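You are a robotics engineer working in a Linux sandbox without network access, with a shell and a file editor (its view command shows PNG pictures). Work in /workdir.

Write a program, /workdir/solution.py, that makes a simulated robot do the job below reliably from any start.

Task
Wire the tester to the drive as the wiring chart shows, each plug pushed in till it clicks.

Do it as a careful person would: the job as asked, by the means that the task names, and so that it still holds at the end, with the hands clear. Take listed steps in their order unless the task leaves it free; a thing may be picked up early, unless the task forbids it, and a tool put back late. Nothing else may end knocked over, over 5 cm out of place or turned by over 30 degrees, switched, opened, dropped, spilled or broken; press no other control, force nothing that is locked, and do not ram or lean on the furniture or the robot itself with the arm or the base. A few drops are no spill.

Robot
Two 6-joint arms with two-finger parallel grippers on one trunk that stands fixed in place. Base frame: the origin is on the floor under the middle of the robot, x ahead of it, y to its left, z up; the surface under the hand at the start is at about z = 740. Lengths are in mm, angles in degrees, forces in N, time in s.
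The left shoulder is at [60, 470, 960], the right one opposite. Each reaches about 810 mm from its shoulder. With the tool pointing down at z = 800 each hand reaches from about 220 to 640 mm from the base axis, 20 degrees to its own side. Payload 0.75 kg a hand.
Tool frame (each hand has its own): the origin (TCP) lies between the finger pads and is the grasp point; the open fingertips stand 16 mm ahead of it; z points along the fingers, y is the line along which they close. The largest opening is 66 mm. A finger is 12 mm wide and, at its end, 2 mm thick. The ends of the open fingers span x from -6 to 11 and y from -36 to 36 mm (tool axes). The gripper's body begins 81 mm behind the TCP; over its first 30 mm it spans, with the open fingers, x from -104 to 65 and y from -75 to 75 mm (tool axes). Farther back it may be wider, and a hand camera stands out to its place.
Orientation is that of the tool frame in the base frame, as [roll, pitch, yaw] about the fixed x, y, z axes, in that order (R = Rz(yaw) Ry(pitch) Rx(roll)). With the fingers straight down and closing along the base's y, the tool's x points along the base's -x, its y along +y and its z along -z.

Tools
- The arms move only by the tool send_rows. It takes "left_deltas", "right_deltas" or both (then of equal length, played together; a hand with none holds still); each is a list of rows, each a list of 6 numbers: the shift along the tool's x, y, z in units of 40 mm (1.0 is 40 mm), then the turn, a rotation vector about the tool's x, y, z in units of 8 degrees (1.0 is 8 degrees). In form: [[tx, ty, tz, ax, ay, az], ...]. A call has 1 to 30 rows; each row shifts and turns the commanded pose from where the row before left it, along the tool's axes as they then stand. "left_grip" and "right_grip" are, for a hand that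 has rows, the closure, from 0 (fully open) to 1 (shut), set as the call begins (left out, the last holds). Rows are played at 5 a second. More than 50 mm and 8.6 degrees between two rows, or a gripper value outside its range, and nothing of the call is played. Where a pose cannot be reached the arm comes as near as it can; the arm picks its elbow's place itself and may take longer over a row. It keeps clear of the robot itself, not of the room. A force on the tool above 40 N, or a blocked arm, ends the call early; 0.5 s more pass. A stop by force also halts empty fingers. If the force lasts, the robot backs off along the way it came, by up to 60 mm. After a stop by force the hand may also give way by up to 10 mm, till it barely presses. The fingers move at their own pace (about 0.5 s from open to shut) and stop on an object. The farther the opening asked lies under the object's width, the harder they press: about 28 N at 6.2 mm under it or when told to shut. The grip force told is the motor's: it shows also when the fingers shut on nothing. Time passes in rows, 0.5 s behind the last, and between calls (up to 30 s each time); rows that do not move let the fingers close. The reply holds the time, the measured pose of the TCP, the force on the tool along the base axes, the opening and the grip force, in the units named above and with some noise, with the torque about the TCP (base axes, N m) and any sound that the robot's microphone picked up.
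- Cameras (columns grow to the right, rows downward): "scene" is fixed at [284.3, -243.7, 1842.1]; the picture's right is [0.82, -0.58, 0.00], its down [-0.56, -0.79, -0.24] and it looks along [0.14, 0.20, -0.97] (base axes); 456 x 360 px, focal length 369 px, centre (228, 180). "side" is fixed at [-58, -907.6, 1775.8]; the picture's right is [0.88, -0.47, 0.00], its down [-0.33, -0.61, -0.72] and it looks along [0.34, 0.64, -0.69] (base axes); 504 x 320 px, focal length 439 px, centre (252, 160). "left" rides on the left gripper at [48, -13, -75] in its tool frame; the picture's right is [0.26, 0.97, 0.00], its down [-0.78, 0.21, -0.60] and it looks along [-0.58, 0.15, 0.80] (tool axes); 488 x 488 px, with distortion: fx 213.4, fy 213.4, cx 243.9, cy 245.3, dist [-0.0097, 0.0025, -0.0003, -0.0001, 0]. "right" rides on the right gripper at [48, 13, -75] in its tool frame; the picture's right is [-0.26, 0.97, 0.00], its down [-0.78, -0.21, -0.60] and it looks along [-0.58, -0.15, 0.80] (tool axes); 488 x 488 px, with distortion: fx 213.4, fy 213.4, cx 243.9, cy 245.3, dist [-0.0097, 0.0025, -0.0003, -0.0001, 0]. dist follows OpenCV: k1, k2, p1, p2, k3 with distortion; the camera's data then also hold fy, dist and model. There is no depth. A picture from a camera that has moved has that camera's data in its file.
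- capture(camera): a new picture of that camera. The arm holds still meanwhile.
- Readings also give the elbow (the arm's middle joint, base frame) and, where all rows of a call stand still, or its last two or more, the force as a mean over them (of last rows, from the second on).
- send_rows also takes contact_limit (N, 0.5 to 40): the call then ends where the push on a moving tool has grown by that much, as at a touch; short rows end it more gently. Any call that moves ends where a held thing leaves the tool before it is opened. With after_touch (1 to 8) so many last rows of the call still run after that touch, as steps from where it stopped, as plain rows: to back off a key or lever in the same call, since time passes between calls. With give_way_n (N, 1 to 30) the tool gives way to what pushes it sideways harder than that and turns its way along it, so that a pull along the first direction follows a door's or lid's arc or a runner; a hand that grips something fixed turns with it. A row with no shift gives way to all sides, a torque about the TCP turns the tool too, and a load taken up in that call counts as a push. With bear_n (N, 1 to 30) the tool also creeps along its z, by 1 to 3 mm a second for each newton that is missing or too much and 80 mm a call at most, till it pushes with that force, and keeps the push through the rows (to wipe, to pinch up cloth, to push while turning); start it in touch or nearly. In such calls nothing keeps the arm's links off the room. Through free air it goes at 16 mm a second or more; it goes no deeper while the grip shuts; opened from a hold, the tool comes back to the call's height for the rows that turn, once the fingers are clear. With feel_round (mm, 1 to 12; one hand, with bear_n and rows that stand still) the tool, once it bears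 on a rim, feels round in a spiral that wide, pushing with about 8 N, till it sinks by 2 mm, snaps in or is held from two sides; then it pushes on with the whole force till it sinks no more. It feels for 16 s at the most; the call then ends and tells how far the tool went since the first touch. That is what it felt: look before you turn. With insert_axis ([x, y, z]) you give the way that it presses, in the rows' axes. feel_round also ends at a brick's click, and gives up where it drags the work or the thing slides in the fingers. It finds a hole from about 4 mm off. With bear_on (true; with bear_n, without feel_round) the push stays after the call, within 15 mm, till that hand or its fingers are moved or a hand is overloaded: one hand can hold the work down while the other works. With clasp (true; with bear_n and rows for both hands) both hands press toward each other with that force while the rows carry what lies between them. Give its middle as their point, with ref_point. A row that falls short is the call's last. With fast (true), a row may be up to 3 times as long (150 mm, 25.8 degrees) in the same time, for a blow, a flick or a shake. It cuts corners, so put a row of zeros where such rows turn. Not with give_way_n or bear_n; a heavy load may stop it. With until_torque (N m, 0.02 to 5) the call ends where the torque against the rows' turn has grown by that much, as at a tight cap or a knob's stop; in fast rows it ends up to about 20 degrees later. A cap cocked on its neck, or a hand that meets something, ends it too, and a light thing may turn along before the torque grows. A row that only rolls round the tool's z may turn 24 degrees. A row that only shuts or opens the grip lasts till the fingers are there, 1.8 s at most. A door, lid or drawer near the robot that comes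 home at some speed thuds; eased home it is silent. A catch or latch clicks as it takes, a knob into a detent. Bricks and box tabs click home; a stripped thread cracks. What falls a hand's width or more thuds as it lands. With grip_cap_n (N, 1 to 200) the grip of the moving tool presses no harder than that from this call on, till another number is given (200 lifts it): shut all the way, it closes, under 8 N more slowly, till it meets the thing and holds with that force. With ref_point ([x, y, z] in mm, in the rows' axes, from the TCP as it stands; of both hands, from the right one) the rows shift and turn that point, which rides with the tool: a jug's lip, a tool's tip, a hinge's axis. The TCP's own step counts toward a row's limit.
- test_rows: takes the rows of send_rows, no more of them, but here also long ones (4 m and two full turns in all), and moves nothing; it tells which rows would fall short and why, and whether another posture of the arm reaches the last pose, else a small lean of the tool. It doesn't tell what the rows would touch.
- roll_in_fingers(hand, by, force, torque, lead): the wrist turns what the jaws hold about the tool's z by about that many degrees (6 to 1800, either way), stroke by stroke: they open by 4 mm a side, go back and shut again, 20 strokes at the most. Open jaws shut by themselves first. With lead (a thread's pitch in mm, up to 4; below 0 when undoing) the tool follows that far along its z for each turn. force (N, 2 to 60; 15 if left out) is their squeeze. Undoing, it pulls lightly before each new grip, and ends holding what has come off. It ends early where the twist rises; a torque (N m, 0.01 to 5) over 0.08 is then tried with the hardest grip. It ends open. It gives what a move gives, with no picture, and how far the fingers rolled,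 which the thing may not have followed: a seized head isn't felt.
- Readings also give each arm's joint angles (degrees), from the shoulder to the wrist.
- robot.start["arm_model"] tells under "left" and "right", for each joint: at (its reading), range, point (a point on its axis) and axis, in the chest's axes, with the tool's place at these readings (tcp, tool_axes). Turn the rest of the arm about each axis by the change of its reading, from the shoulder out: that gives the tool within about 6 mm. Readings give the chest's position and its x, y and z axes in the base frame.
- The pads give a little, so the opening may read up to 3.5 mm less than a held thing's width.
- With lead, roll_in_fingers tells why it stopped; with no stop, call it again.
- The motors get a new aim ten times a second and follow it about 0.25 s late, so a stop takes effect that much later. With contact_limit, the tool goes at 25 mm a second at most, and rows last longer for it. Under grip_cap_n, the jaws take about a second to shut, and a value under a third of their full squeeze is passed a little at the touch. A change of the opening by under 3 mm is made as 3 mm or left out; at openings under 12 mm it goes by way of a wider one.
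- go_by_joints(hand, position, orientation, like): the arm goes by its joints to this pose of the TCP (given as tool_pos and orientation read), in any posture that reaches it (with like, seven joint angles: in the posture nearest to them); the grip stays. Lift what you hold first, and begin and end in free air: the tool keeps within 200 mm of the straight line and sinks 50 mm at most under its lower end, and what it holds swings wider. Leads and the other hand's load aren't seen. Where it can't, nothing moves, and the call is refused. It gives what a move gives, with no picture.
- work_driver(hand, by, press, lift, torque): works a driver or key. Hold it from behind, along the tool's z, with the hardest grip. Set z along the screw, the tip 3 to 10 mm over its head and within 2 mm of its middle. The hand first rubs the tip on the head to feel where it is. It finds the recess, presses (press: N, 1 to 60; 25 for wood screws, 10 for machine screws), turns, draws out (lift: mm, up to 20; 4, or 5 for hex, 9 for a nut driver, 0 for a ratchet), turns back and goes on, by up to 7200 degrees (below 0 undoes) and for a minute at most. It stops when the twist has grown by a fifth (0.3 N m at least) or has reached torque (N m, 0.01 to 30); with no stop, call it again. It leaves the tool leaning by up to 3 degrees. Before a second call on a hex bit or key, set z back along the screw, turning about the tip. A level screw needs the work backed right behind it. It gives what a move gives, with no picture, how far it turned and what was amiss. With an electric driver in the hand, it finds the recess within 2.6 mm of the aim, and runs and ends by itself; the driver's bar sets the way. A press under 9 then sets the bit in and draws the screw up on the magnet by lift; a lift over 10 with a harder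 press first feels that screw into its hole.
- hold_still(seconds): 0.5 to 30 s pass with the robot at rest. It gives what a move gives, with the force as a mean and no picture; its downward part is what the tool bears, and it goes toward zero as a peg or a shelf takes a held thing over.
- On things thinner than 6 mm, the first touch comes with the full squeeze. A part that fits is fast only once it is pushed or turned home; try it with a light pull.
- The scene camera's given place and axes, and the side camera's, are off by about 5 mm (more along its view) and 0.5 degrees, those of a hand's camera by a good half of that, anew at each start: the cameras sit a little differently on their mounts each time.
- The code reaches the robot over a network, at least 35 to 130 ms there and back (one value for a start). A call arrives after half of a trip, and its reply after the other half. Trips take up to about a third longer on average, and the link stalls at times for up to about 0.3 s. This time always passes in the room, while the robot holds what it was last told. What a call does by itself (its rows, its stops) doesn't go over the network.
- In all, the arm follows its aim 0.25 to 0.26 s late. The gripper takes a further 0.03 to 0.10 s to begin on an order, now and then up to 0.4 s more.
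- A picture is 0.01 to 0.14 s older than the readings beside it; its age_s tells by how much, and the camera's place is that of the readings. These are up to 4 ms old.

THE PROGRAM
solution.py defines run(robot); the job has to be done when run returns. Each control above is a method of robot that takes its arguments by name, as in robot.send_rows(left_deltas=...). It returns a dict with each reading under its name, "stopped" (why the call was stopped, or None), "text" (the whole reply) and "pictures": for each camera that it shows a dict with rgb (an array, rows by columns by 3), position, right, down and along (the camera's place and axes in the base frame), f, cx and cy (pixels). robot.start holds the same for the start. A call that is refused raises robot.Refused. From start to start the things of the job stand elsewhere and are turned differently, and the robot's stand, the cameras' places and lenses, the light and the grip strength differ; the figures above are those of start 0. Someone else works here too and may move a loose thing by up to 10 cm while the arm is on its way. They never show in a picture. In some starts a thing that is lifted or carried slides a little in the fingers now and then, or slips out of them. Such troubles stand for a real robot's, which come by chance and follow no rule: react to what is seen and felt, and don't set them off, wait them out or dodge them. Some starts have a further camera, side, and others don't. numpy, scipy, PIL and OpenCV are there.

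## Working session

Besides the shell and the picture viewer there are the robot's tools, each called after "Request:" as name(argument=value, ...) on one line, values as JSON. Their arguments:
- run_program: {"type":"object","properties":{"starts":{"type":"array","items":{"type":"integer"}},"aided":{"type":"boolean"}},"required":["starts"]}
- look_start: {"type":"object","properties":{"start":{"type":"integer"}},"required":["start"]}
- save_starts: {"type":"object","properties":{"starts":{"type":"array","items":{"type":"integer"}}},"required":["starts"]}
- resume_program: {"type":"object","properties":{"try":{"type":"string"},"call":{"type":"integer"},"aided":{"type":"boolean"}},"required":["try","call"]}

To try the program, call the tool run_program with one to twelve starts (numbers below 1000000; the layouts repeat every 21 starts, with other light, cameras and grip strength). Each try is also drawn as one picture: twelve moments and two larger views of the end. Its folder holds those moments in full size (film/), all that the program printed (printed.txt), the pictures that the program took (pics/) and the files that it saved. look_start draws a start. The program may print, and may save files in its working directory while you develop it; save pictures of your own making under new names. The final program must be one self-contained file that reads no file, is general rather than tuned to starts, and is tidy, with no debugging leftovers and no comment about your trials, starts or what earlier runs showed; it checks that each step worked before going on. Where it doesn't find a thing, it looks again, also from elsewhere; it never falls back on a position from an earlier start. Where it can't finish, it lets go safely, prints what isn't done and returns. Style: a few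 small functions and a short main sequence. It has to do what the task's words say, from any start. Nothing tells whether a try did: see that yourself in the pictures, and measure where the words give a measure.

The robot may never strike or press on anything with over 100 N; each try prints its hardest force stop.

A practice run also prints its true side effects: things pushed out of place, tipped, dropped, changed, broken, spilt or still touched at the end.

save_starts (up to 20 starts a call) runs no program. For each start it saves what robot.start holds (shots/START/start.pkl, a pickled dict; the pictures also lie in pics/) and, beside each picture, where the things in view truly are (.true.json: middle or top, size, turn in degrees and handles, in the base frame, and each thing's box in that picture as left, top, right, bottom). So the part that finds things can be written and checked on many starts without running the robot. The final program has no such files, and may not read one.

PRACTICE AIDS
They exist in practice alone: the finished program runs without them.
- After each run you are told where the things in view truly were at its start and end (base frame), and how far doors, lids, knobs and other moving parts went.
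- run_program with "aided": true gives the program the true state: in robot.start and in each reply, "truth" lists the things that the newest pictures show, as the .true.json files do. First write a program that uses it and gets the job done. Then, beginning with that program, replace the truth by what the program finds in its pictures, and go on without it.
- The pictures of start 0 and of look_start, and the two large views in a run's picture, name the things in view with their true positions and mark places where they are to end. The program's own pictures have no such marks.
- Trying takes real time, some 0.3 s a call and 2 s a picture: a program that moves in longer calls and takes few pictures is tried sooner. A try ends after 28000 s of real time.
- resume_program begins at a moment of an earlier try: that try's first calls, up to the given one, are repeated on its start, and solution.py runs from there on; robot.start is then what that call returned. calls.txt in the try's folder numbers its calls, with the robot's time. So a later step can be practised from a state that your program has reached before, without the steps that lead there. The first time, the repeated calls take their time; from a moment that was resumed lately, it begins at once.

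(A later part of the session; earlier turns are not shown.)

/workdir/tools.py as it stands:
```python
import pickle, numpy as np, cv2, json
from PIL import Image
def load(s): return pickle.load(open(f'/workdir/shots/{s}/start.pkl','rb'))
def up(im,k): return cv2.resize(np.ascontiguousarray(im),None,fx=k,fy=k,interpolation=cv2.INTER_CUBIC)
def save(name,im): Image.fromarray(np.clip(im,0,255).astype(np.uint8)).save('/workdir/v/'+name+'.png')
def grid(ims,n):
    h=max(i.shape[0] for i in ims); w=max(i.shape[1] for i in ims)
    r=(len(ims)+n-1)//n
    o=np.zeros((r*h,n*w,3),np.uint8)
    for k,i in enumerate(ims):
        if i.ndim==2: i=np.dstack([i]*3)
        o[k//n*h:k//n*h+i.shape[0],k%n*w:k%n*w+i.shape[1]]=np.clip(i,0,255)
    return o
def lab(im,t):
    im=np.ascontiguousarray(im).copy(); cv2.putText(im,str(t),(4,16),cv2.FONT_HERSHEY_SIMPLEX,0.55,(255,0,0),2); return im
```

View /workdir/v/a.png

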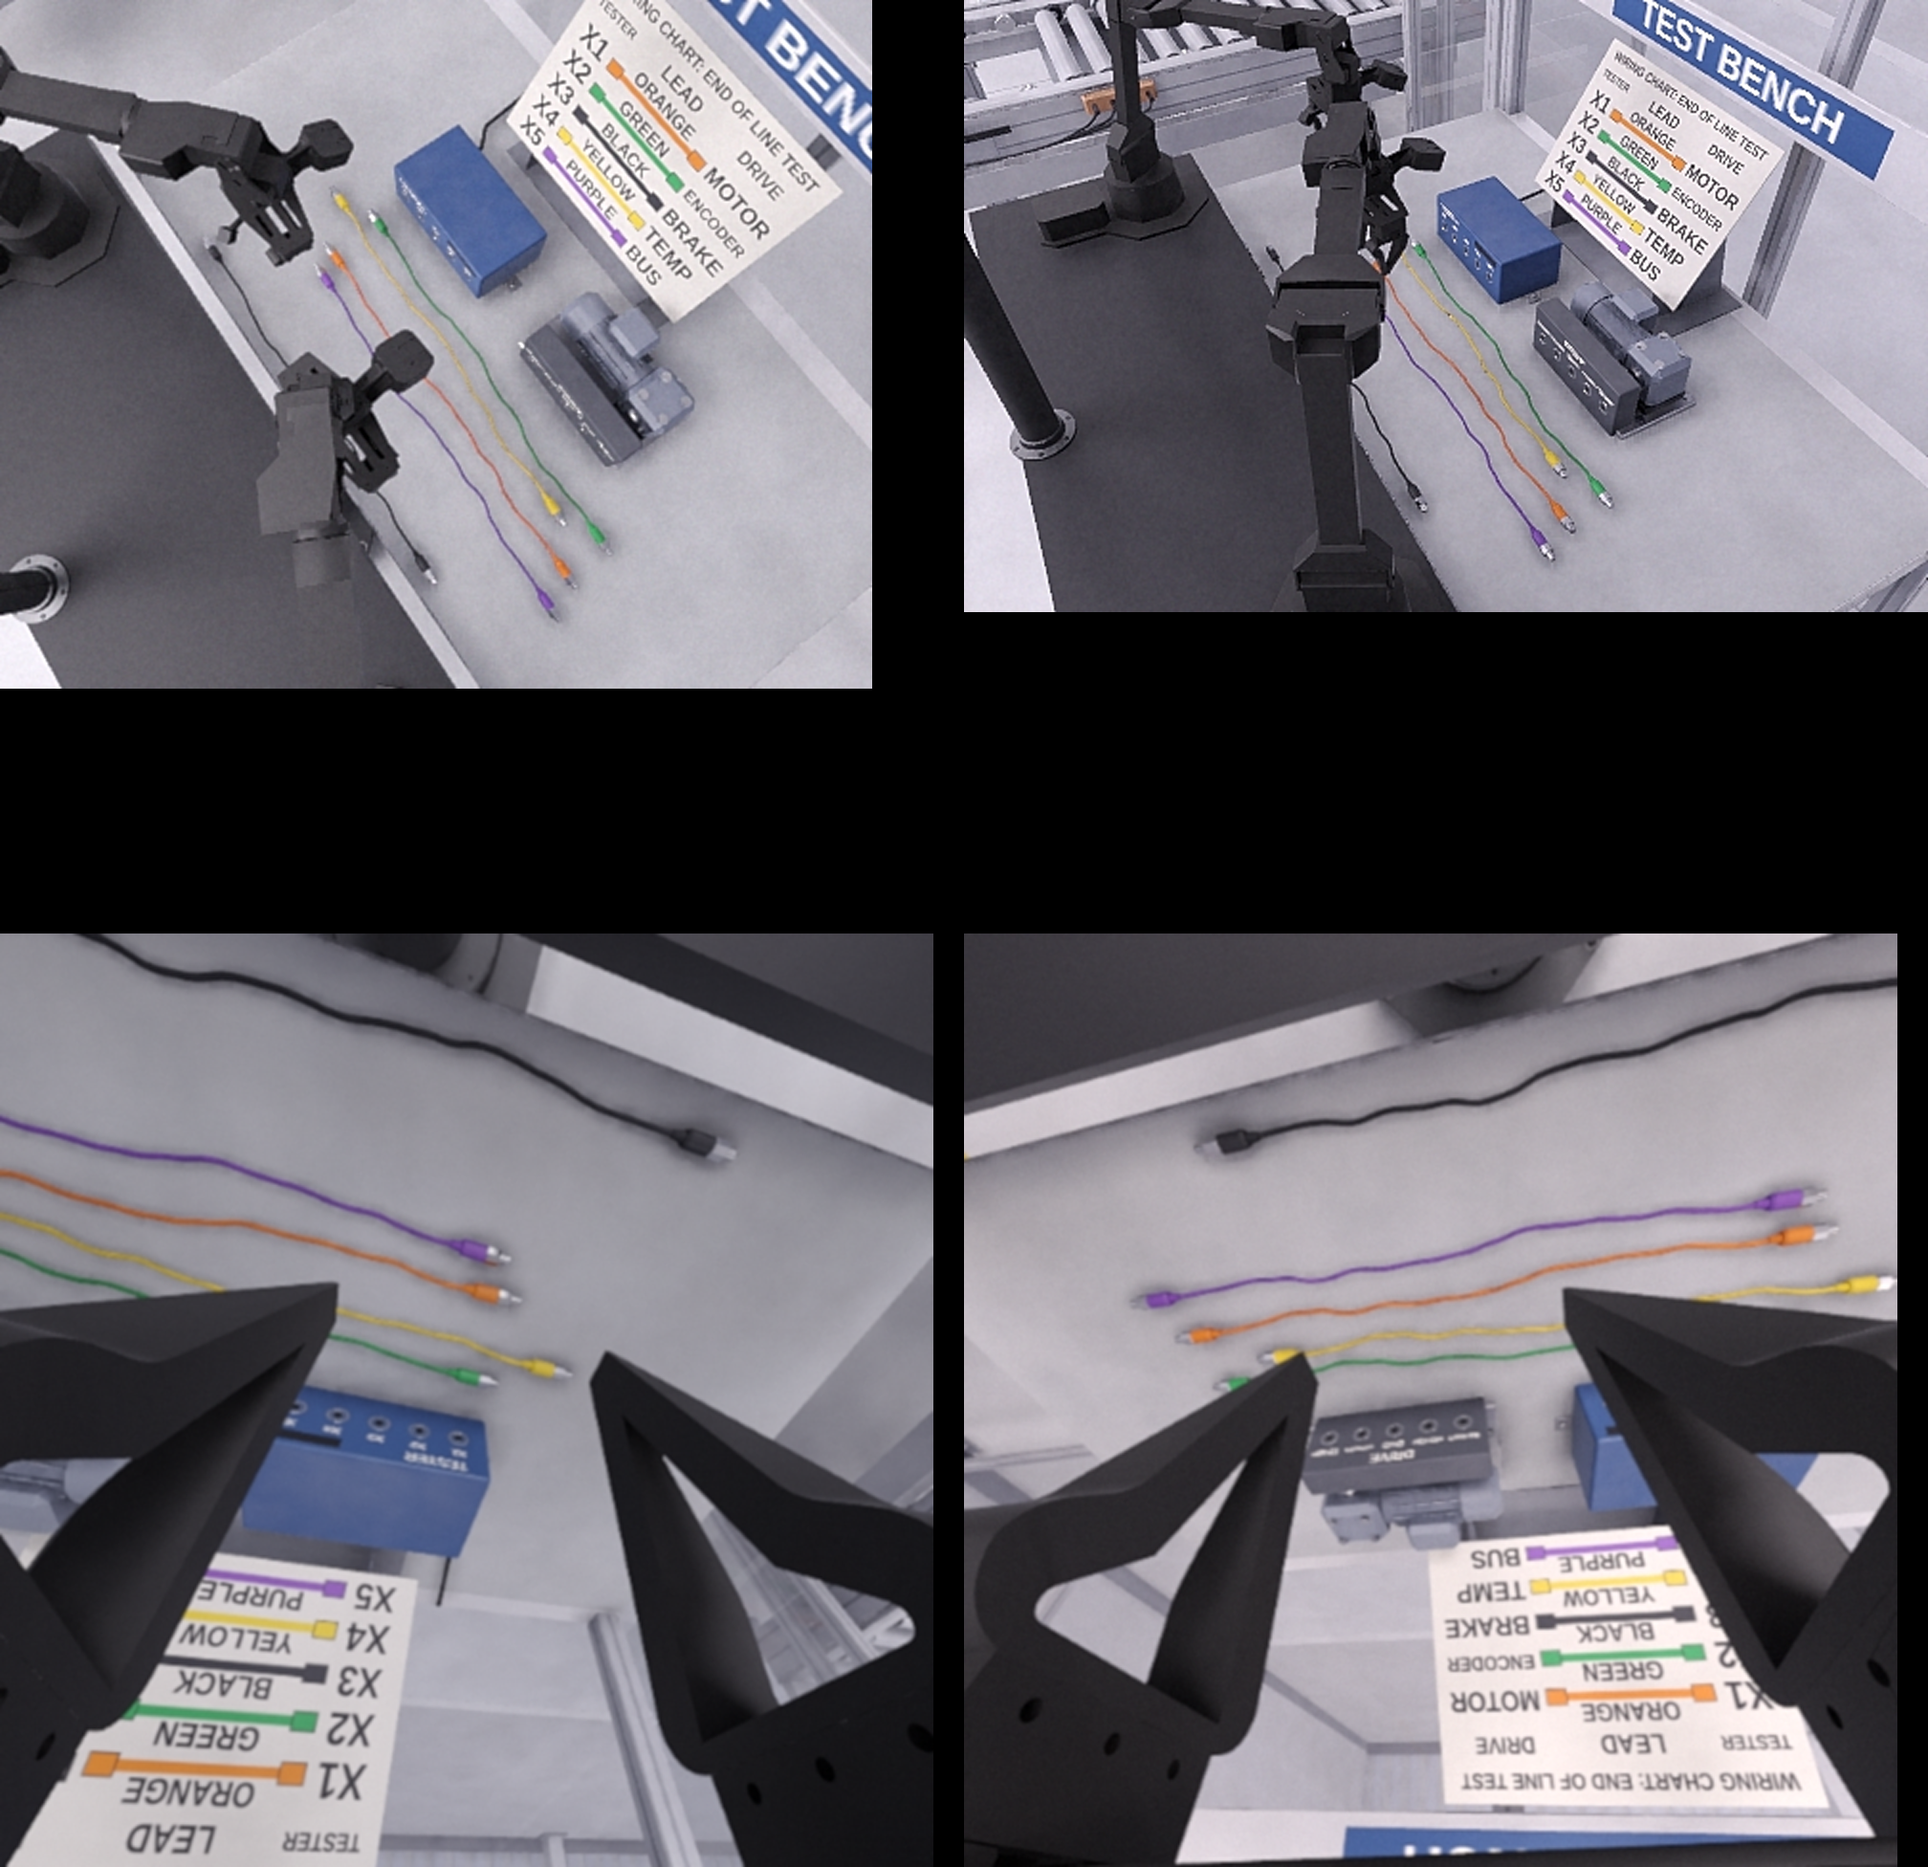

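View /workdir/v/b.png

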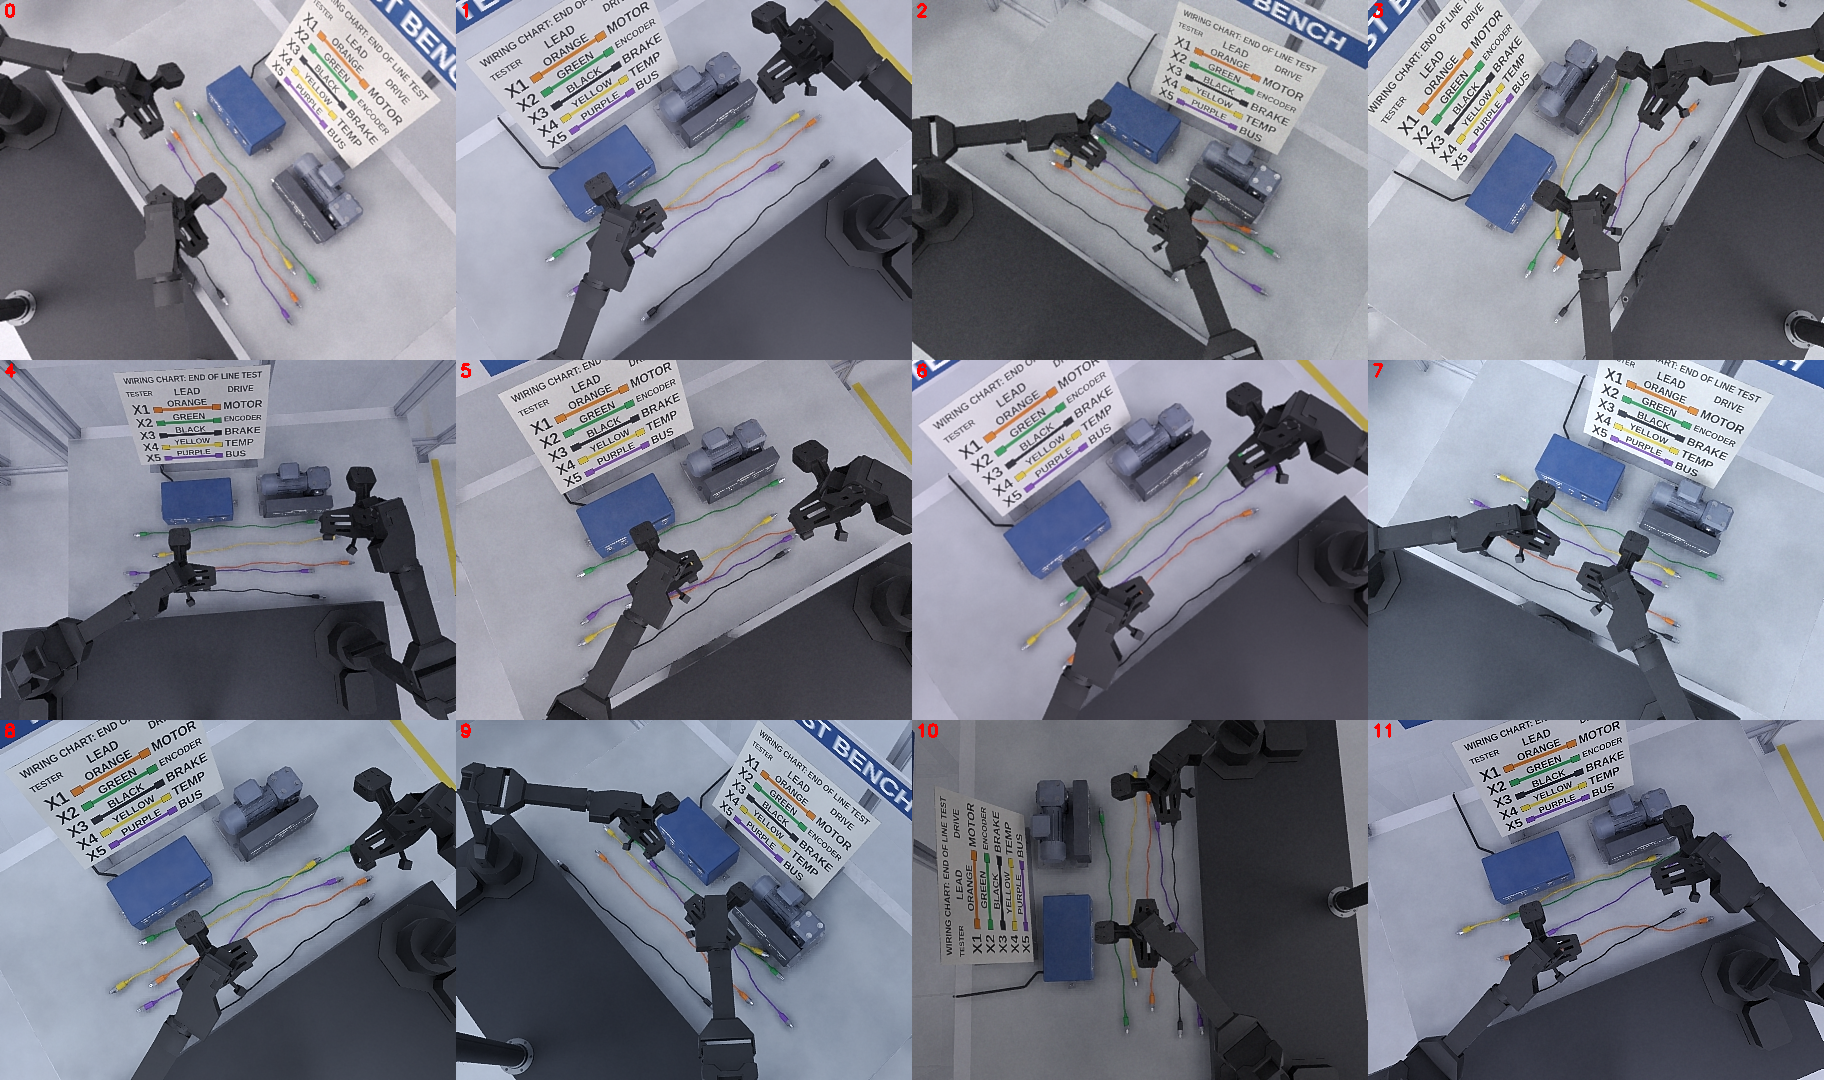

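View /workdir/v/c.png

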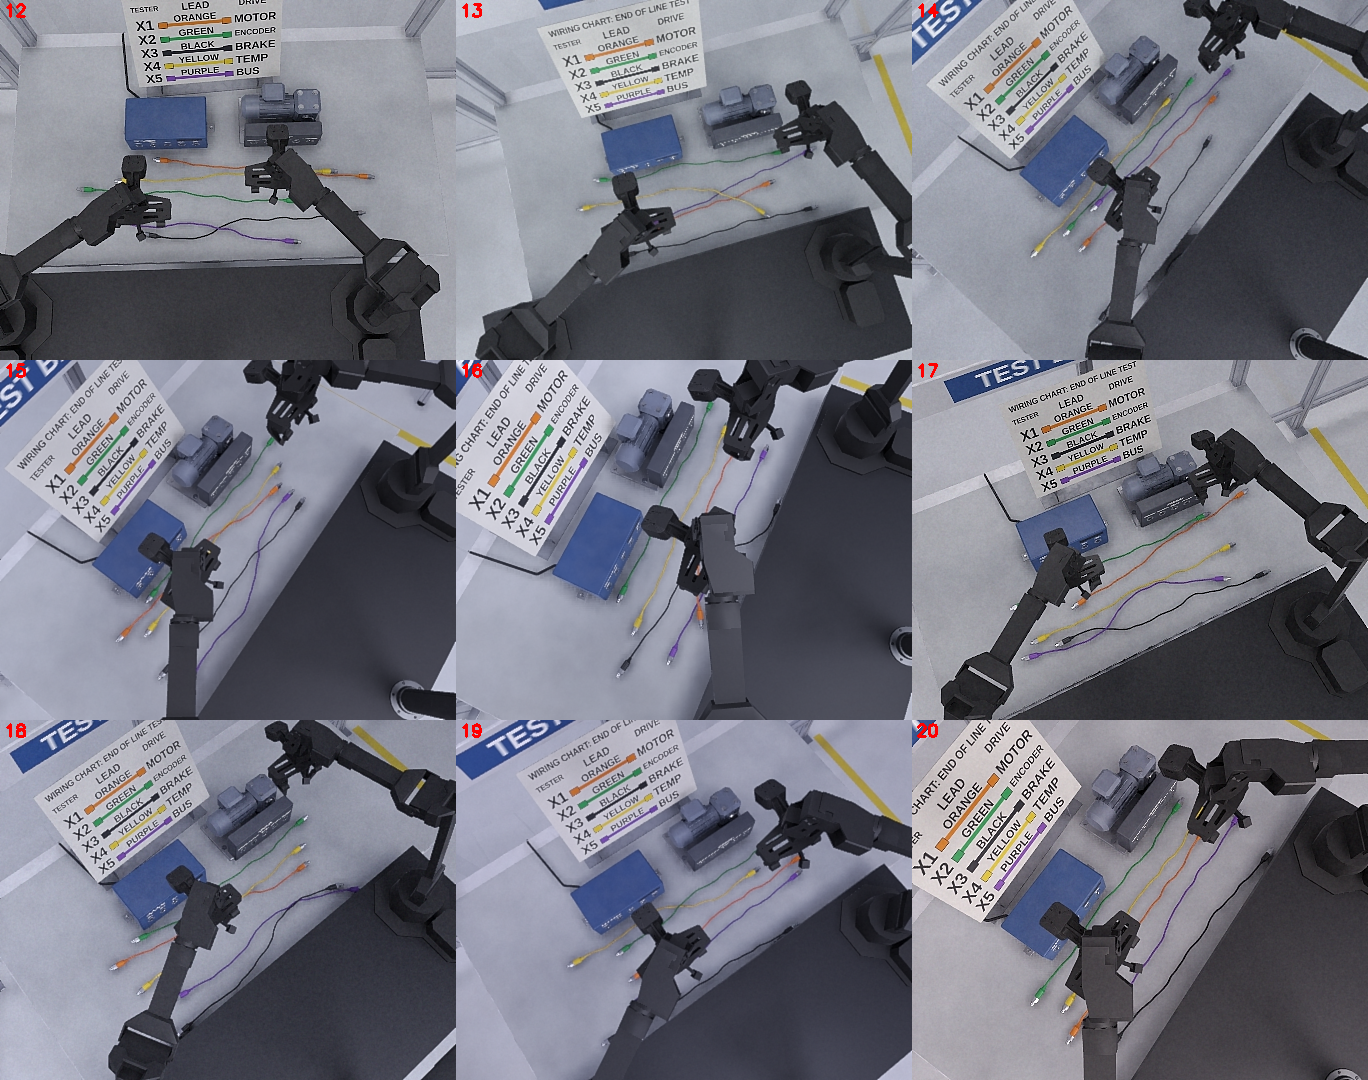

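```bash
cd /workdir; python3 -c "
from tools import *
import glob
for s in list(range(23))+[39]:
    T={}
    for f in glob.glob(f'shots/{s}/pics/*.true.json'):
        for t in json.load(open(f))['things']:
            if 'plug' in t['name']: T[(t['name'].split()[0][:3],t['centre'][1]>-50)]=(int(t['centre'][0]),int(t['centre'][1]),int(t['centre'][2]),int(t['yaw']))
            elif 'lead' not in t['name']: print(t)
    print(s,' '.join(f'{k[0]}{v}'.replace(' ','').replace(',747','') for k,v in sorted(T.items())))
"
```

```text
0 bla(233,-288,-180) bla(239,327,-180) gre(470,-408,-2) gre(490,207,179) ora(398,-415,0) ora(398,200,-180) pur(350,-437,-2) pur(363,178,179) yel(441,-334,-2) yel(461,280,179)
1 bla(242,-535,-176) bla(208,79,-176) gre(471,-422,-1) gre(471,193,-179) ora(355,-584,0) ora(470,3,752,136) pur(316,-416,-5) pur(366,197,177) yel(394,-556,-2) yel(410,59,179)
2 bla(288,-168,178) bla(311,447,179) gre(507,-371,-2) gre(517,244,180) ora(526,-284,748,-76) ora(372,303,-176) pur(394,-395,1) pur(463,214,-176) yel(458,-282,3) yel(408,329,-174)
3 bla(238,-319,174) bla(311,292,174) gre(503,-374,5) gre(449,237,-174) ora(296,-424,-9) ora(389,185,178) pur(435,-486,10) pur(328,113,175) yel(563,-462,15) yel(430,126,748,-140)
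4 bla(203,-419,172) bla(290,190,173) gre(469,-433,-1) gre(470,182,-180) ora(312,-535,-3) ora(343,79,178) pur(294,-392,-4) pur(334,222,177) yel(406,-497,1) yel(390,118,-178)
5 bla(316,-319,-176) bla(281,295,-176) gre(511,-421,-3) gre(533,194,178) ora(360,-491,-3) ora(385,113,748,171) pur(347,-362,-1) pur(413,238,-168) yel(423,-341,6) yel(363,267,-176)
6 bla(202,-341,-180) bla(208,274,-180) gre(440,-505,2) gre(412,109,748,-96) ora(297,-415,-18) ora(283,195,-174) pur(353,-551,-2) pur(364,64,-178) yel(461,-359,7) yel(383,249,-175)
7 bla(283,-377,-178) bla(268,237,-178) gre(507,-425,2) gre(473,185,179) ora(326,-362,-1) ora(335,253,180) pur(415,-285,1) pur(398,329,-178) yel(460,-307,-5) yel(505,296,-178)
8 bla(226,-468,-178) bla(206,146,-177) gre(369,-527,-10) gre(464,81,172) ora(274,-495,-8) ora(358,115,179) pur(318,-426,166) pur(319,173,-7) yel(391,-407,748,-92) yel(400,207,180)
{'name': 'wiring chart', 'centre': [764.0, 14.0, 913.0], 'size': [420.0, 188.0, 345.0], 'yaw': -89.0, 'tilt': 0, 'foot_top_z': [740.0, 1085.0], 'box': [90, 30, 225, 169]}
{'name': 'wiring chart', 'centre': [764.0, 14.0, 913.0], 'size': [420.0, 188.0, 345.0], 'yaw': -89.0, 'tilt': 0, 'foot_top_z': [740.0, 1085.0], 'box': [256, 0, 425, 186]}
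{'name': 'wiring chart', 'centre': [764.0, 14.0, 913.0], 'size': [420.0, 188.0, 345.0], 'yaw': -89.0, 'tilt': 0, 'foot_top_z': [740.0, 1085.0], 'box': [245, 291, 491, 492]}
{'name': 'wiring chart', 'centre': [764.0, 14.0, 913.0], 'size': [420.0, 188.0, 345.0], 'yaw': -89.0, 'tilt': 0, 'foot_top_z': [740.0, 1085.0], 'box': [-3, 272, 229, 492]}
9 bla(262,-218,-174) bla(204,394,-174) gre(466,-278,0) gre(425,336,-176) ora(351,-271,3) ora(314,342,-176) pur(393,-388,-175) pur(418,221,748,-103) yel(474,-204,748,-65) yel(387,395,-177)
10 bla(246,-283,179) bla(255,331,-3) gre(462,-300,4) gre(407,313,-176) ora(318,-360,-2) ora(331,255,179) pur(295,-274,-173) pur(196,324,5) yel(355,-432,-5) yel(379,181,-171)
11 bla(281,-399,748,-86) bla(207,212,-173) gre(458,-538,0) gre(453,78,-179) ora(232,-467,179) ora(343,130,170) pur(444,-625,7) pur(365,-15,-172) yel(467,-397,-2) yel(465,218,-179)
12 bla(329,-482,-174) bla(282,123,-12) gre(373,-296,-5) gre(425,317,176) ora(441,-519,-6) ora(509,92,174) pur(253,-286,-6) pur(338,320,172) yel(460,-409,748,-93) yel(449,206,-178)
13 bla(215,-460,179) bla(231,155,180) gre(426,-421,-8) gre(496,188,166) ora(333,-349,5) ora(273,263,-174) pur(404,-521,10) pur(296,85,-163) yel(246,-304,-49) yel(419,263,176)
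14 bla(327,-314,-172) bla(242,295,-171) gre(495,-451,1) gre(480,164,-178) ora(401,-447,-2) ora(413,168,179) pur(421,-557,-4) pur(463,57,177) yel(511,-346,0) yel(512,269,-180)
15 bla(277,-322,-179) bla(312,290,177) gre(471,-461,0) gre(467,154,-179) ora(366,-322,-10) ora(462,281,173) pur(322,-325,-7) pur(240,271,-171) yel(402,-384,-2) yel(411,226,179)
16 bla(181,-239,748,175) bla(380,316,-10) gre(479,-463,1) gre(466,152,-178) ora(367,-470,3) ora(255,127,748,-65) pur(274,-377,-3) pur(283,238,180) yel(406,-405,1) yel(395,210,-179)
17 bla(252,-463,180) bla(319,139,-177) gre(499,-396,1) gre(472,219,-177) ora(516,-547,10) ora(403,58,-169) pur(292,-348,-22) pur(319,238,170) yel(373,-415,1) yel(354,199,-178)
18 bla(243,-378,748,-117) bla(203,219,-177) gre(470,-455,1) gre(482,157,168) ora(351,-350,-177) ora(459,251,171) pur(196,-423,-34) pur(280,167,-9) yel(403,-381,-1) yel(360,232,-176)
19 bla(181,-290,176) bla(229,323,176) gre(447,-459,-98) gre(418,155,2) ora(343,-449,1) ora(333,166,-179) pur(303,-408,2) pur(273,206,-177) yel(388,-306,-1) yel(471,292,175)
20 bla(192,-406,175) bla(255,205,175) gre(465,-391,-1) gre(472,224,180) ora(370,-368,2) ora(349,246,-178) pur(314,-452,1) pur(302,163,-178) yel(403,-419,0) yel(401,196,-179)
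21 bla(233,-288,180) bla(239,327,-180) gre(470,-408,-2) gre(490,207,179) ora(398,-415,0) ora(398,200,-180) pur(350,-437,-2) pur(363,178,179) yel(441,-334,-2) yel(461,280,179)
22 bla(242,-535,-176) bla(208,79,-176) gre(471,-422,-1) gre(471,193,-179) ora(355,-584,0) ora(470,3,752,136) pur(316,-416,-5) pur(366,197,177) yel(394,-556,-2) yel(410,59,179)
{'name': 'wiring chart', 'centre': [766.0, -47.0, 913.0], 'size': [420.0, 188.0, 345.0], 'yaw': -88.0, 'tilt': 0, 'foot_top_z': [740.0, 1085.0], 'box': [289, 0, 433, 157]}
{'name': 'wiring chart', 'centre': [766.0, -47.0, 913.0], 'size': [420.0, 188.0, 345.0], 'yaw': -88.0, 'tilt': 0, 'foot_top_z': [740.0, 1085.0], 'box': [318, 55, 456, 237]}
{'name': 'wiring chart', 'centre': [766.0, -47.0, 913.0], 'size': [420.0, 188.0, 345.0], 'yaw': -88.0, 'tilt': 0, 'foot_top_z': [740.0, 1085.0], 'box': [303, 266, 491, 492]}
{'name': 'wiring chart', 'centre': [766.0, -47.0, 913.0], 'size': [420.0, 188.0, 345.0], 'yaw': -88.0, 'tilt': 0, 'foot_top_z': [740.0, 1085.0], 'box': [-3, 308, 258, 492]}
39 bla(243,-378,748,-117) bla(203,219,-177) gre(470,-455,1) gre(482,157,168) ora(351,-350,-177) ora(459,251,171) pur(196,-423,-34) pur(280,167,-9) yel(403,-381,-1) yel(360,232,-176)
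```

```bash
cd /workdir; mkdir -p exp; cat > exp/lib0.py <<'E'
import numpy as np, cv2, pickle, time
from scipy.spatial.transform import Rotation as Rot
np.set_printoptions(precision=1, suppress=True, linewidth=160)
def rpy(v): return Rot.from_euler('xyz', v, degrees=True).as_matrix()
def down(yaw=0, tilt=0, roll=0):
    return Rot.from_euler('ZXY',[yaw,roll,-tilt],degrees=True).as_matrix() @ np.diag([-1.,1,-1])
class Arm:
    def __init__(s, robot, side):
        s.r, s.side = robot, side
        s.take(robot.start); s.cp, s.cR = s.p.copy(), s.R.copy(); s.n=0
    def take(s, rep):
        s.rep=rep; s.p=np.array(rep[s.side+'_tool_pos'],float); s.R=rpy(rep[s.side+'_orientation'])
        s.f=np.array(rep[s.side+'_ft_force']); s.w=rep[s.side+'_grip_width']
    def rows(s, p, R, step=30, turn=7):
        rv=Rot.from_matrix(s.cR.T@R).as_rotvec(degrees=True)
        n=int(max(1,np.ceil(np.linalg.norm(p-s.cp)/step),np.ceil(np.linalg.norm(rv)/turn)))
        out=[]
        for k in range(n):
            Rk=s.cR@Rot.from_rotvec(rv*k/n,degrees=True).as_matrix()
            out.append(list(Rk.T@(p-s.cp)/n/40)+list(rv/n/8))
        return out
    def go(s, p, R=None, grip=None, step=30, still=1, **kw):
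        p=np.array(p,float); R=s.cR if R is None else R
        rows=s.rows(p,R,step)+[[0]*6]*still
        for i in range(0,len(rows),30):
            a={s.side+'_deltas':[[float(x) for x in r] for r in rows[i:i+30]]}
            if grip is not None: a[s.side+'_grip']=grip
            s.take(s.r.send_rows(**a,**kw))
        s.cp,s.cR=p,R
        print(s.side,'t',s.rep['time'],'cmd',p,'err',s.p-p,Rot.from_matrix(s.R@R.T).as_rotvec(degrees=True),'F',s.f,'w',s.w,'J',np.array(s.rep[s.side+'_joint angles']),s.rep['stopped'],list(s.rep.get('pictures',{})))
        return s.rep
    def snap(s,name,cam=None):
        cam=cam or s.side
        rep=s.r.capture(camera=cam); pic=dict(rep['pictures'][cam])
        pickle.dump(dict(pic=pic,rep={k:v for k,v in rep.items() if k!='pictures'}),open(f'{name}.pkl','wb'))
        return pic
E
cat > exp/e1.py <<'E'
def run(robot):
    L,R=Arm(robot,'left'),Arm(robot,'right')
    r=L.go([400,100,900],down(0,20)); print(r['text']); print(r.keys())
    L.snap('l1')
    L.go([480,100,820],down(0,30)); L.snap('l2')
    L.go([510,100,800],down(0,30)); L.snap('l3')
    L.go([380,200,860],down(45,30)); 
    L.go([398,200,800],down(90,30)); L.snap('l4')
    L.go([398,200,775],down(90,30)); L.snap('l5')
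    L.go([398,200,830],down(90,30))
    L.go([398,260,800],down(90,0)); L.snap('l6')
    L.go([300,400,950],down(0,0))
    R.go([400,-220,900],down(0,20)); R.snap('r1')
    R.go([470,-220,820],down(0,30)); R.snap('r2')
    R.go([500,-220,800],down(0,30)); R.snap('r3')
    R.go([400,-350,860],down(-45,30)); 
    R.go([398,-415,800],down(-90,30)); R.snap('r4')
    R.go([398,-415,830],down(-90,0))
    R.go([398,-440,790],down(-90,0)); R.snap('r5')
    R.go([398,-440,860],down(-90,0))
    R.go([398,-440,860],down(90,0)if 0 else down(0,0))
    R.go([385,-425,785],down(0,0)); R.snap('r6')
    R.go([300,-400,950],down(0,0))
    R.snap('scene','scene')
E
cat exp/lib0.py exp/e1.py > solution.py
```

```text
(no output)
```

Request:
run_program(starts=[0], aided=true)

```text
start 0: the program ran to its end; ended at 37 s after 33 calls; force stops 0; side effects: none; picture: runs/003_start0/film.png
truly, at the start (base frame, mm): black lead middle [236.0, 20.0, 743.0]; black plug middle [239.0, 327.0, 747.0], turned -180.0 degrees; black plug middle [233.0, -288.0, 747.0], turned -180.0 degrees; purple lead middle [357.0, -129.0, 743.0]; purple plug middle [363.0, 178.0, 747.0], turned 179.0 degrees; purple plug middle [350.0, -437.0, 747.0], turned -2.0 degrees; orange lead middle [398.0, -107.0, 743.0]; orange plug middle [398.0, 200.0, 747.0], turned -180.0 degrees; orange plug middle [398.0, -415.0, 747.0], turned 0.0 degrees; yellow lead middle [451.0, -27.0, 743.0]; yellow plug middle [461.0, 280.0, 747.0], turned 179.0 degrees; yellow plug middle [441.0, -334.0, 747.0], turned -2.0 degrees; green lead middle [480.0, -100.0, 743.0]; green plug middle [490.0, 207.0, 747.0], turned 179.0 degrees; green plug middle [470.0, -408.0, 747.0], turned -2.0 degrees
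truly, at the end (base frame, mm): black lead middle [236.0, 20.0, 743.0]; black plug middle [239.0, 327.0, 747.0], turned -180.0 degrees; black plug middle [233.0, -288.0, 747.0], turned -180.0 degrees; purple lead middle [357.0, -129.0, 743.0]; purple plug middle [363.0, 178.0, 747.0], turned 179.0 degrees; purple plug middle [350.0, -437.0, 747.0], turned -2.0 degrees; orange lead middle [398.0, -107.0, 743.0]; orange plug middle [398.0, 200.0, 747.0], turned -180.0 degrees; orange plug middle [398.0, -415.0, 747.0], turned 0.0 degrees; yellow lead middle [451.0, -27.0, 743.0]; yellow plug middle [461.0, 280.0, 747.0], turned 179.0 degrees; yellow plug middle [441.0, -334.0, 747.0], turned -2.0 degrees; green lead middle [480.0, -100.0, 743.0]; green plug middle [490.0, 207.0, 747.0], turned 179.0 degrees; green plug middle [470.0, -408.0, 747.0], turned -2.0 degrees
7.4 -4. ] w 66.0 J [ 53.6  25.4   0.  100.7 -33.4  63.4 116.2] None []
left t 9.1 cmd [398. 200. 800.] err [-2.  -3.3  1.7] [-0.5  0.  -0.5] F [-6.5  6.7  1.6] w 66.0 J [ 48.   43.1   0.   79.8 -19.8  80.3 144.8] None []
left t 10.0 cmd [398. 200. 775.] err [-2.4 -3.   2.3] [-0.3  0.2 -0.4] F [-5.5  5.4  3.3] w 66.0 J [ 48.   45.9   0.   79.7 -19.8  77.9 145.8] None []
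left t 11.2 cmd [398. 200. 830.] err [-4.2 -0.4 -9.6] [0.8 0.7 0. ] F [-0.5 -0.5 -4.3] w 66.0 J [ 48.   41.6   0.   79.1 -19.7  83.9 144.1] None []
left t 13.0 cmd [398. 260. 800.] err [-1.2 -3.2 -4.5] [ 0.1  0.5 -0.2] F [ 6.8 -5.1 -3.9] w 66.0 J [ 32.2  25.9   0.  108.1   0.3  46.5 121.8] None []
left t 16.4 cmd [300. 400. 950.] err [ 0.3 -0.9 -2. ] [-0.7  0.1  0.1] F [ 3.1 -3.2 -0.6] w 66.0 J [ 15.8 -16.1   0.  129.1   0.8  67.   15.6] None []
right t 18.7 cmd [ 400. -220.  900.] err [-1.   4.9  5.8] [0.7 0.  0.5] F [1.  0.3 3.6] w 66.0 J [ 42.9  10.1   0.  110.2 -18.   45.7  53.5] None []
right t 20.3 cmd [ 470. -220.  820.] err [-4.5  2.8  1.4] [0.3 0.5 0.3] F [-5.3 -4.6  3.1] w 66.0 J [ 39.3  25.5   0.  108.9 -40.9  27.9  72.6] None []
right t 21.5 cmd [ 500. -220.  800.] err [-3.8  2.1  0.9] [0.3 0.4 0.2] F [-5.2 -1.9  3.8] w 66.0 J [ 36.6  31.3   0.  103.2 -40.3  26.5  70. ] None []
right t 23.7 cmd [ 400. -350.  860.] err [-1.2  5.2 -2.9] [0.5 0.1 0.7] F [ 6.4  4.5 -3.3] w 66.0 J [ 35.8  11.4   0.  123.5 -41.1  47.5 109.2] None []
right t 25.9 cmd [ 398. -415.  800.] err [-2.3  5.3 -0.4] [0.7 0.3 0.5] F [-5.2 -2.3  3.1] w 66.0 J [ 25.2  25.1   0.  115.6 -31.8  57.  136.5] None []
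right t 27.7 cmd [ 398. -415.  830.] err [-0.5  6.3 -4.6] [ 0.8  0.7 -0.1] F [ 7.4  2.6 -3.8] w 66.0 J [  9.7  14.3   0.  120.4   1.4  45.9  98.8] None []
right t 28.9 cmd [ 398. -440.  790.] err [1.6 6.3 0.9] [ 1.1 -0.3  0.1] F [-0.2  0.6  2.6] w 66.0 J [  5.5  18.8   0.  122.6   1.8  38.3  94. ] None []
right t 30.3 cmd [ 398. -440.  860.] err [-5.2  5.7 -8.9] [1.1 1.2 0.3] F [-0.7  0.6 -5.3] w 66.0 J [  5.4   9.9   0.  120.5   1.6  50.7  94. ] None []
right t 33.6 cmd [ 398. -440.  860.] err [-4.4  5.2 -6.5] [ 1.1  1.3 -0. ] F [ 1.   1.5 -3.3] w 66.0 J [  5.3   9.7   0.  120.2   1.6  51.3   4.2] None []
right t 34.9 cmd [ 385. -425.  785.] err [3.7 5.1 2.2] [ 1.3 -0.3  0. ] F [ 0.8 -0.8  3. ] w 66.0 J [  7.9  18.2   0.  124.8   2.1  36.6   6.2] None []
right t 37.1 cmd [ 300. -400.  950.] err [-4.6 -0.2 -6.3] [ 1.   0.9 -0.1] F [ 1.3 -1.8 -4.7] w 66.0 J [ 15.6 -16.2   0.  130.    1.3  66.9  15.1] None []
```

```bash
cd /workdir; ls runs/003_start0 runs/003_start0/pics | tr '\n' ' '; head -c 2600 runs/003_start0/printed.txt; head -5 runs/003_start0/calls.txt | cut -c1-300; python3 -c "
from tools import *
import pickle
def g(n): return pickle.load(open(f'runs/003_start0/{n}.pkl','rb'))['pic']['rgb'][::-1,::-1]
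save('a',grid([lab(g(n),n) for n in ['l1','l2','l3','r1','r2','r3']],3))
save('b',grid([lab(g(n),n) for n in ['l4','l5','l6','r4','r5','r6']],3))
"
```

```text
runs/003_start0: calls.txt film film.png l1.pkl l2.pkl l3.pkl l4.pkl l5.pkl l6.pkl pics printed.txt r1.pkl r2.pkl r3.pkl r4.pkl r5.pkl r6.pkl scene.pkl solution.py  runs/003_start0/pics: 000_left.json 000_left.png 000_right.json 000_right.png 000_scene.json 000_scene.png 000_side.json 000_side.png 002_left.json 002_left.png 004_left.json 004_left.png 006_left.json 006_left.png 010_left.json 010_left.png 012_left.json 012_left.png 016_left.json 016_left.png 020_right.json 020_right.png 022_right.json 022_right.png 024_right.json 024_right.png 028_right.json 028_right.png 031_right.json 031_right.png 036_right.json 036_right.png 038_scene.json 038_scene.png left t 1.9 cmd [400. 100. 900.] err [4.3 0.9 3.8] [-0.6 -0.1  0.3] F [ 0.6 -0.1  3.9] w 66.0 J [ 53.1  25.3   0.   87.  -18.9  56.4  62.5] None []
time: 1.9
left_tool_pos: [404.3, 100.9, 903.8]
left_orientation: [-179.4, 20.1, -179.5]
left_ft_force: [0.6, -0.1, 3.9]
left_ft_torque: [0.08, 0.1, -0.05]
left_grip_width: 66.0
left_finger_force: 0.1
left_joint angles: [53.1, 25.3, 0.0, 87.0, -18.9, 56.4, 62.5]
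left_elbow: [169.0, 324.0, 1205.9]
right_tool_pos: [262.7, -120.7, 1067.4]
right_orientation: [-179.0, -0.7, -179.8]
right_ft_force: [-2.0, -2.1, -1.0]
right_ft_torque: [0.11, -0.06, 0.03]
right_grip_width: 66.0
right_finger_force: 0.0
right_joint angles: [59.8, 9.7, 0.0, 76.2, 0.1, 95.3, 59.5]
right_elbow: [115.0, -376.0, 1246.1]
left joints allow a turn about the tool's z of: [230.0, -110.0]
chest position: [0.0, -0.0, 960.0]
chest axes: [[1.0, 0.0, 0.0], [0.0, 1.0, 0.0], [0.0, 0.0, 1.0]]
dict_keys(['stopped', 'text', 'time', 'left_tool_pos', 'left_orientation', 'left_ft_force', 'left_ft_torque', 'left_grip_width', 'left_finger_force', 'left_joint angles', 'left_elbow', 'right_tool_pos', 'right_orientation', 'right_ft_force', 'right_ft_torque', 'right_grip_width', 'right_finger_force', 'right_joint angles', 'right_elbow', "left joints allow a turn about the tool's z of", 'chest position', 'chest axes', 'truth', 'pictures'])
left t 3.5 cmd [480. 100. 820.] err [-3.1 -0.8  2.6] [ 0.1  0.4 -0.3] F [-5.3  6.4  2.3] w 66.0 J [ 49.4  38.9   0.   83.2 -33.5  42.7  71. ] None []
left t 4.7 cmd [510. 100. 800.] err [-4.1 -1.5  1.9] [-0.1  0.3  0.3] F [-7.4  8.   2.3] w 66.0 J [ 47.   44.5   0.   77.1 -32.7  42.1  68.6] None []
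left t 6.9 cmd [380. 200. 860.] err [ 1.8 -1.1 -5. ] [ 0.2  0.2 -0.1] F [ 6.2 -7.4 -4. ] w 66.0 J [ 53.6  25.4   0.  100.7 -33.4  63.4 116.2] None []
left t 9.1 cmd [398. 200. 800.] err [-2.  -3.3  1.7] [-0.5  0.  -0.5] F [-6.5  6.7  1.6] w 66.0 J [ 48.   43.1   0.   79.8 -19.8  80.3 144.8] None []
left t 10.0 cmd [398. 200. 775.] err [-2.4 -3.   2.3] [-0.3  0.2 -0.4] F [-5.5  5.4  3.3] w 66.0 J [ 48.   45.9   0.   79.7 -19.8  77.9 145.8] None []
left t 11.2 cmd [398. 200. 830.] err [-4.2 -0.4 -9.6] [0.8 0.7 0. ] F [-0.5 -0.5 -4.3] w 66.0 J [ 48.   41.6   0.   79.1 -19.7  83.9 144.1] None []
left t 13.0 cmd [398. 260. 800.] err [-1.2 -3.2 -4.5] [ 0.1  0.5 -0.2] F [ 6.8 -5.1 -3.9] w 66.0 J [ 32.2  25.9   0.  108.1   0.3  46.5 121.8] None []
left t 16.4 cmd [300. 400. 950.] err [ 0.3 -0.9 -2. ] [-0.7  0.1  0.1] F [ 3.1 -3.2 -0.6] w 66.0 J [ 15.8 -16.1   0.  129.1   0.8  67.   15.6] None []
right t 18.7 cmd [ 400. -220.  900.] err [-1.   4.1 1.9 s send_rows
2 2.0 s capture
3 3.5 s send_rows
4 3.6 s capture
5 4.7 s send_rows
```

View /workdir/v/a.png

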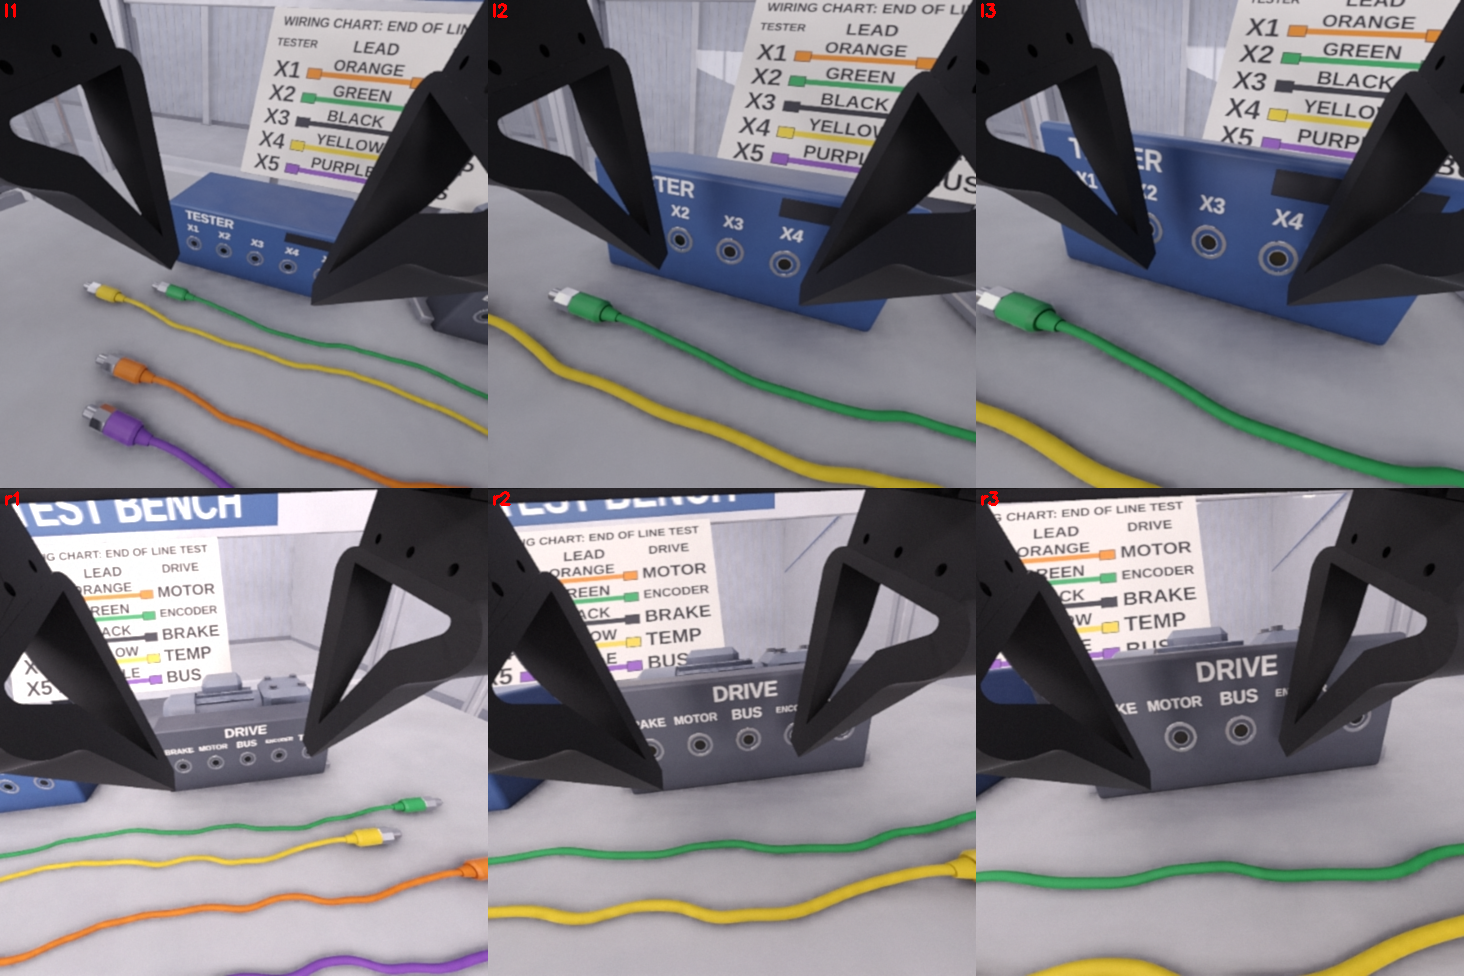

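View /workdir/v/b.png

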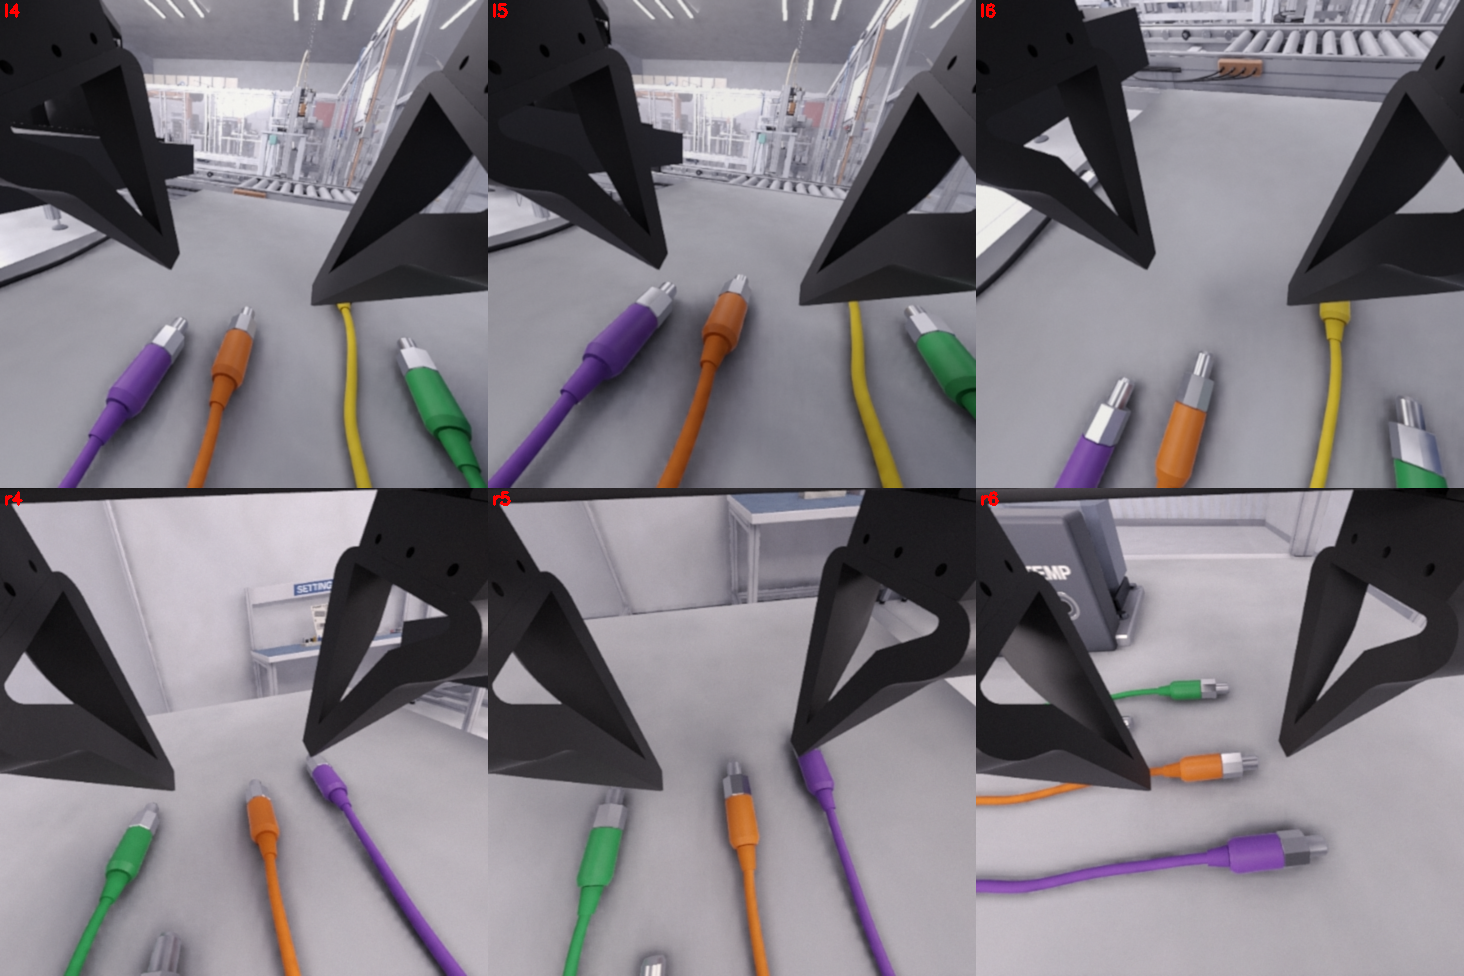

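```bash
cd /workdir; python3 -c "
from tools import *
import pickle
def g(n): return pickle.load(open(f'runs/003_start0/{n}.pkl','rb'))['pic']['rgb'][::-1,::-1]
save('a',grid([up(g('l3')[190:290,200:340],4),up(g('r3')[190:290,170:310],4),up(g('r6')[310:410,220:360],4),up(g('l6')[340:440,110:250],4),up(g('r5')[260:360,160:300],4),up(g('l6')[380:480,348:488],4)],3))
ims=[]
for s in range(21):
    d=load(s); p=d['pictures']['side']; 
    # find drive: use right camera at start
    p=d['pictures']['right']; q=d['pictures']['left']
    ims.append(lab(p['rgb'][::-1,::-1][100:300,100:400],s))
save('b',grid(ims,5))
"
```

```text
(no output)
```

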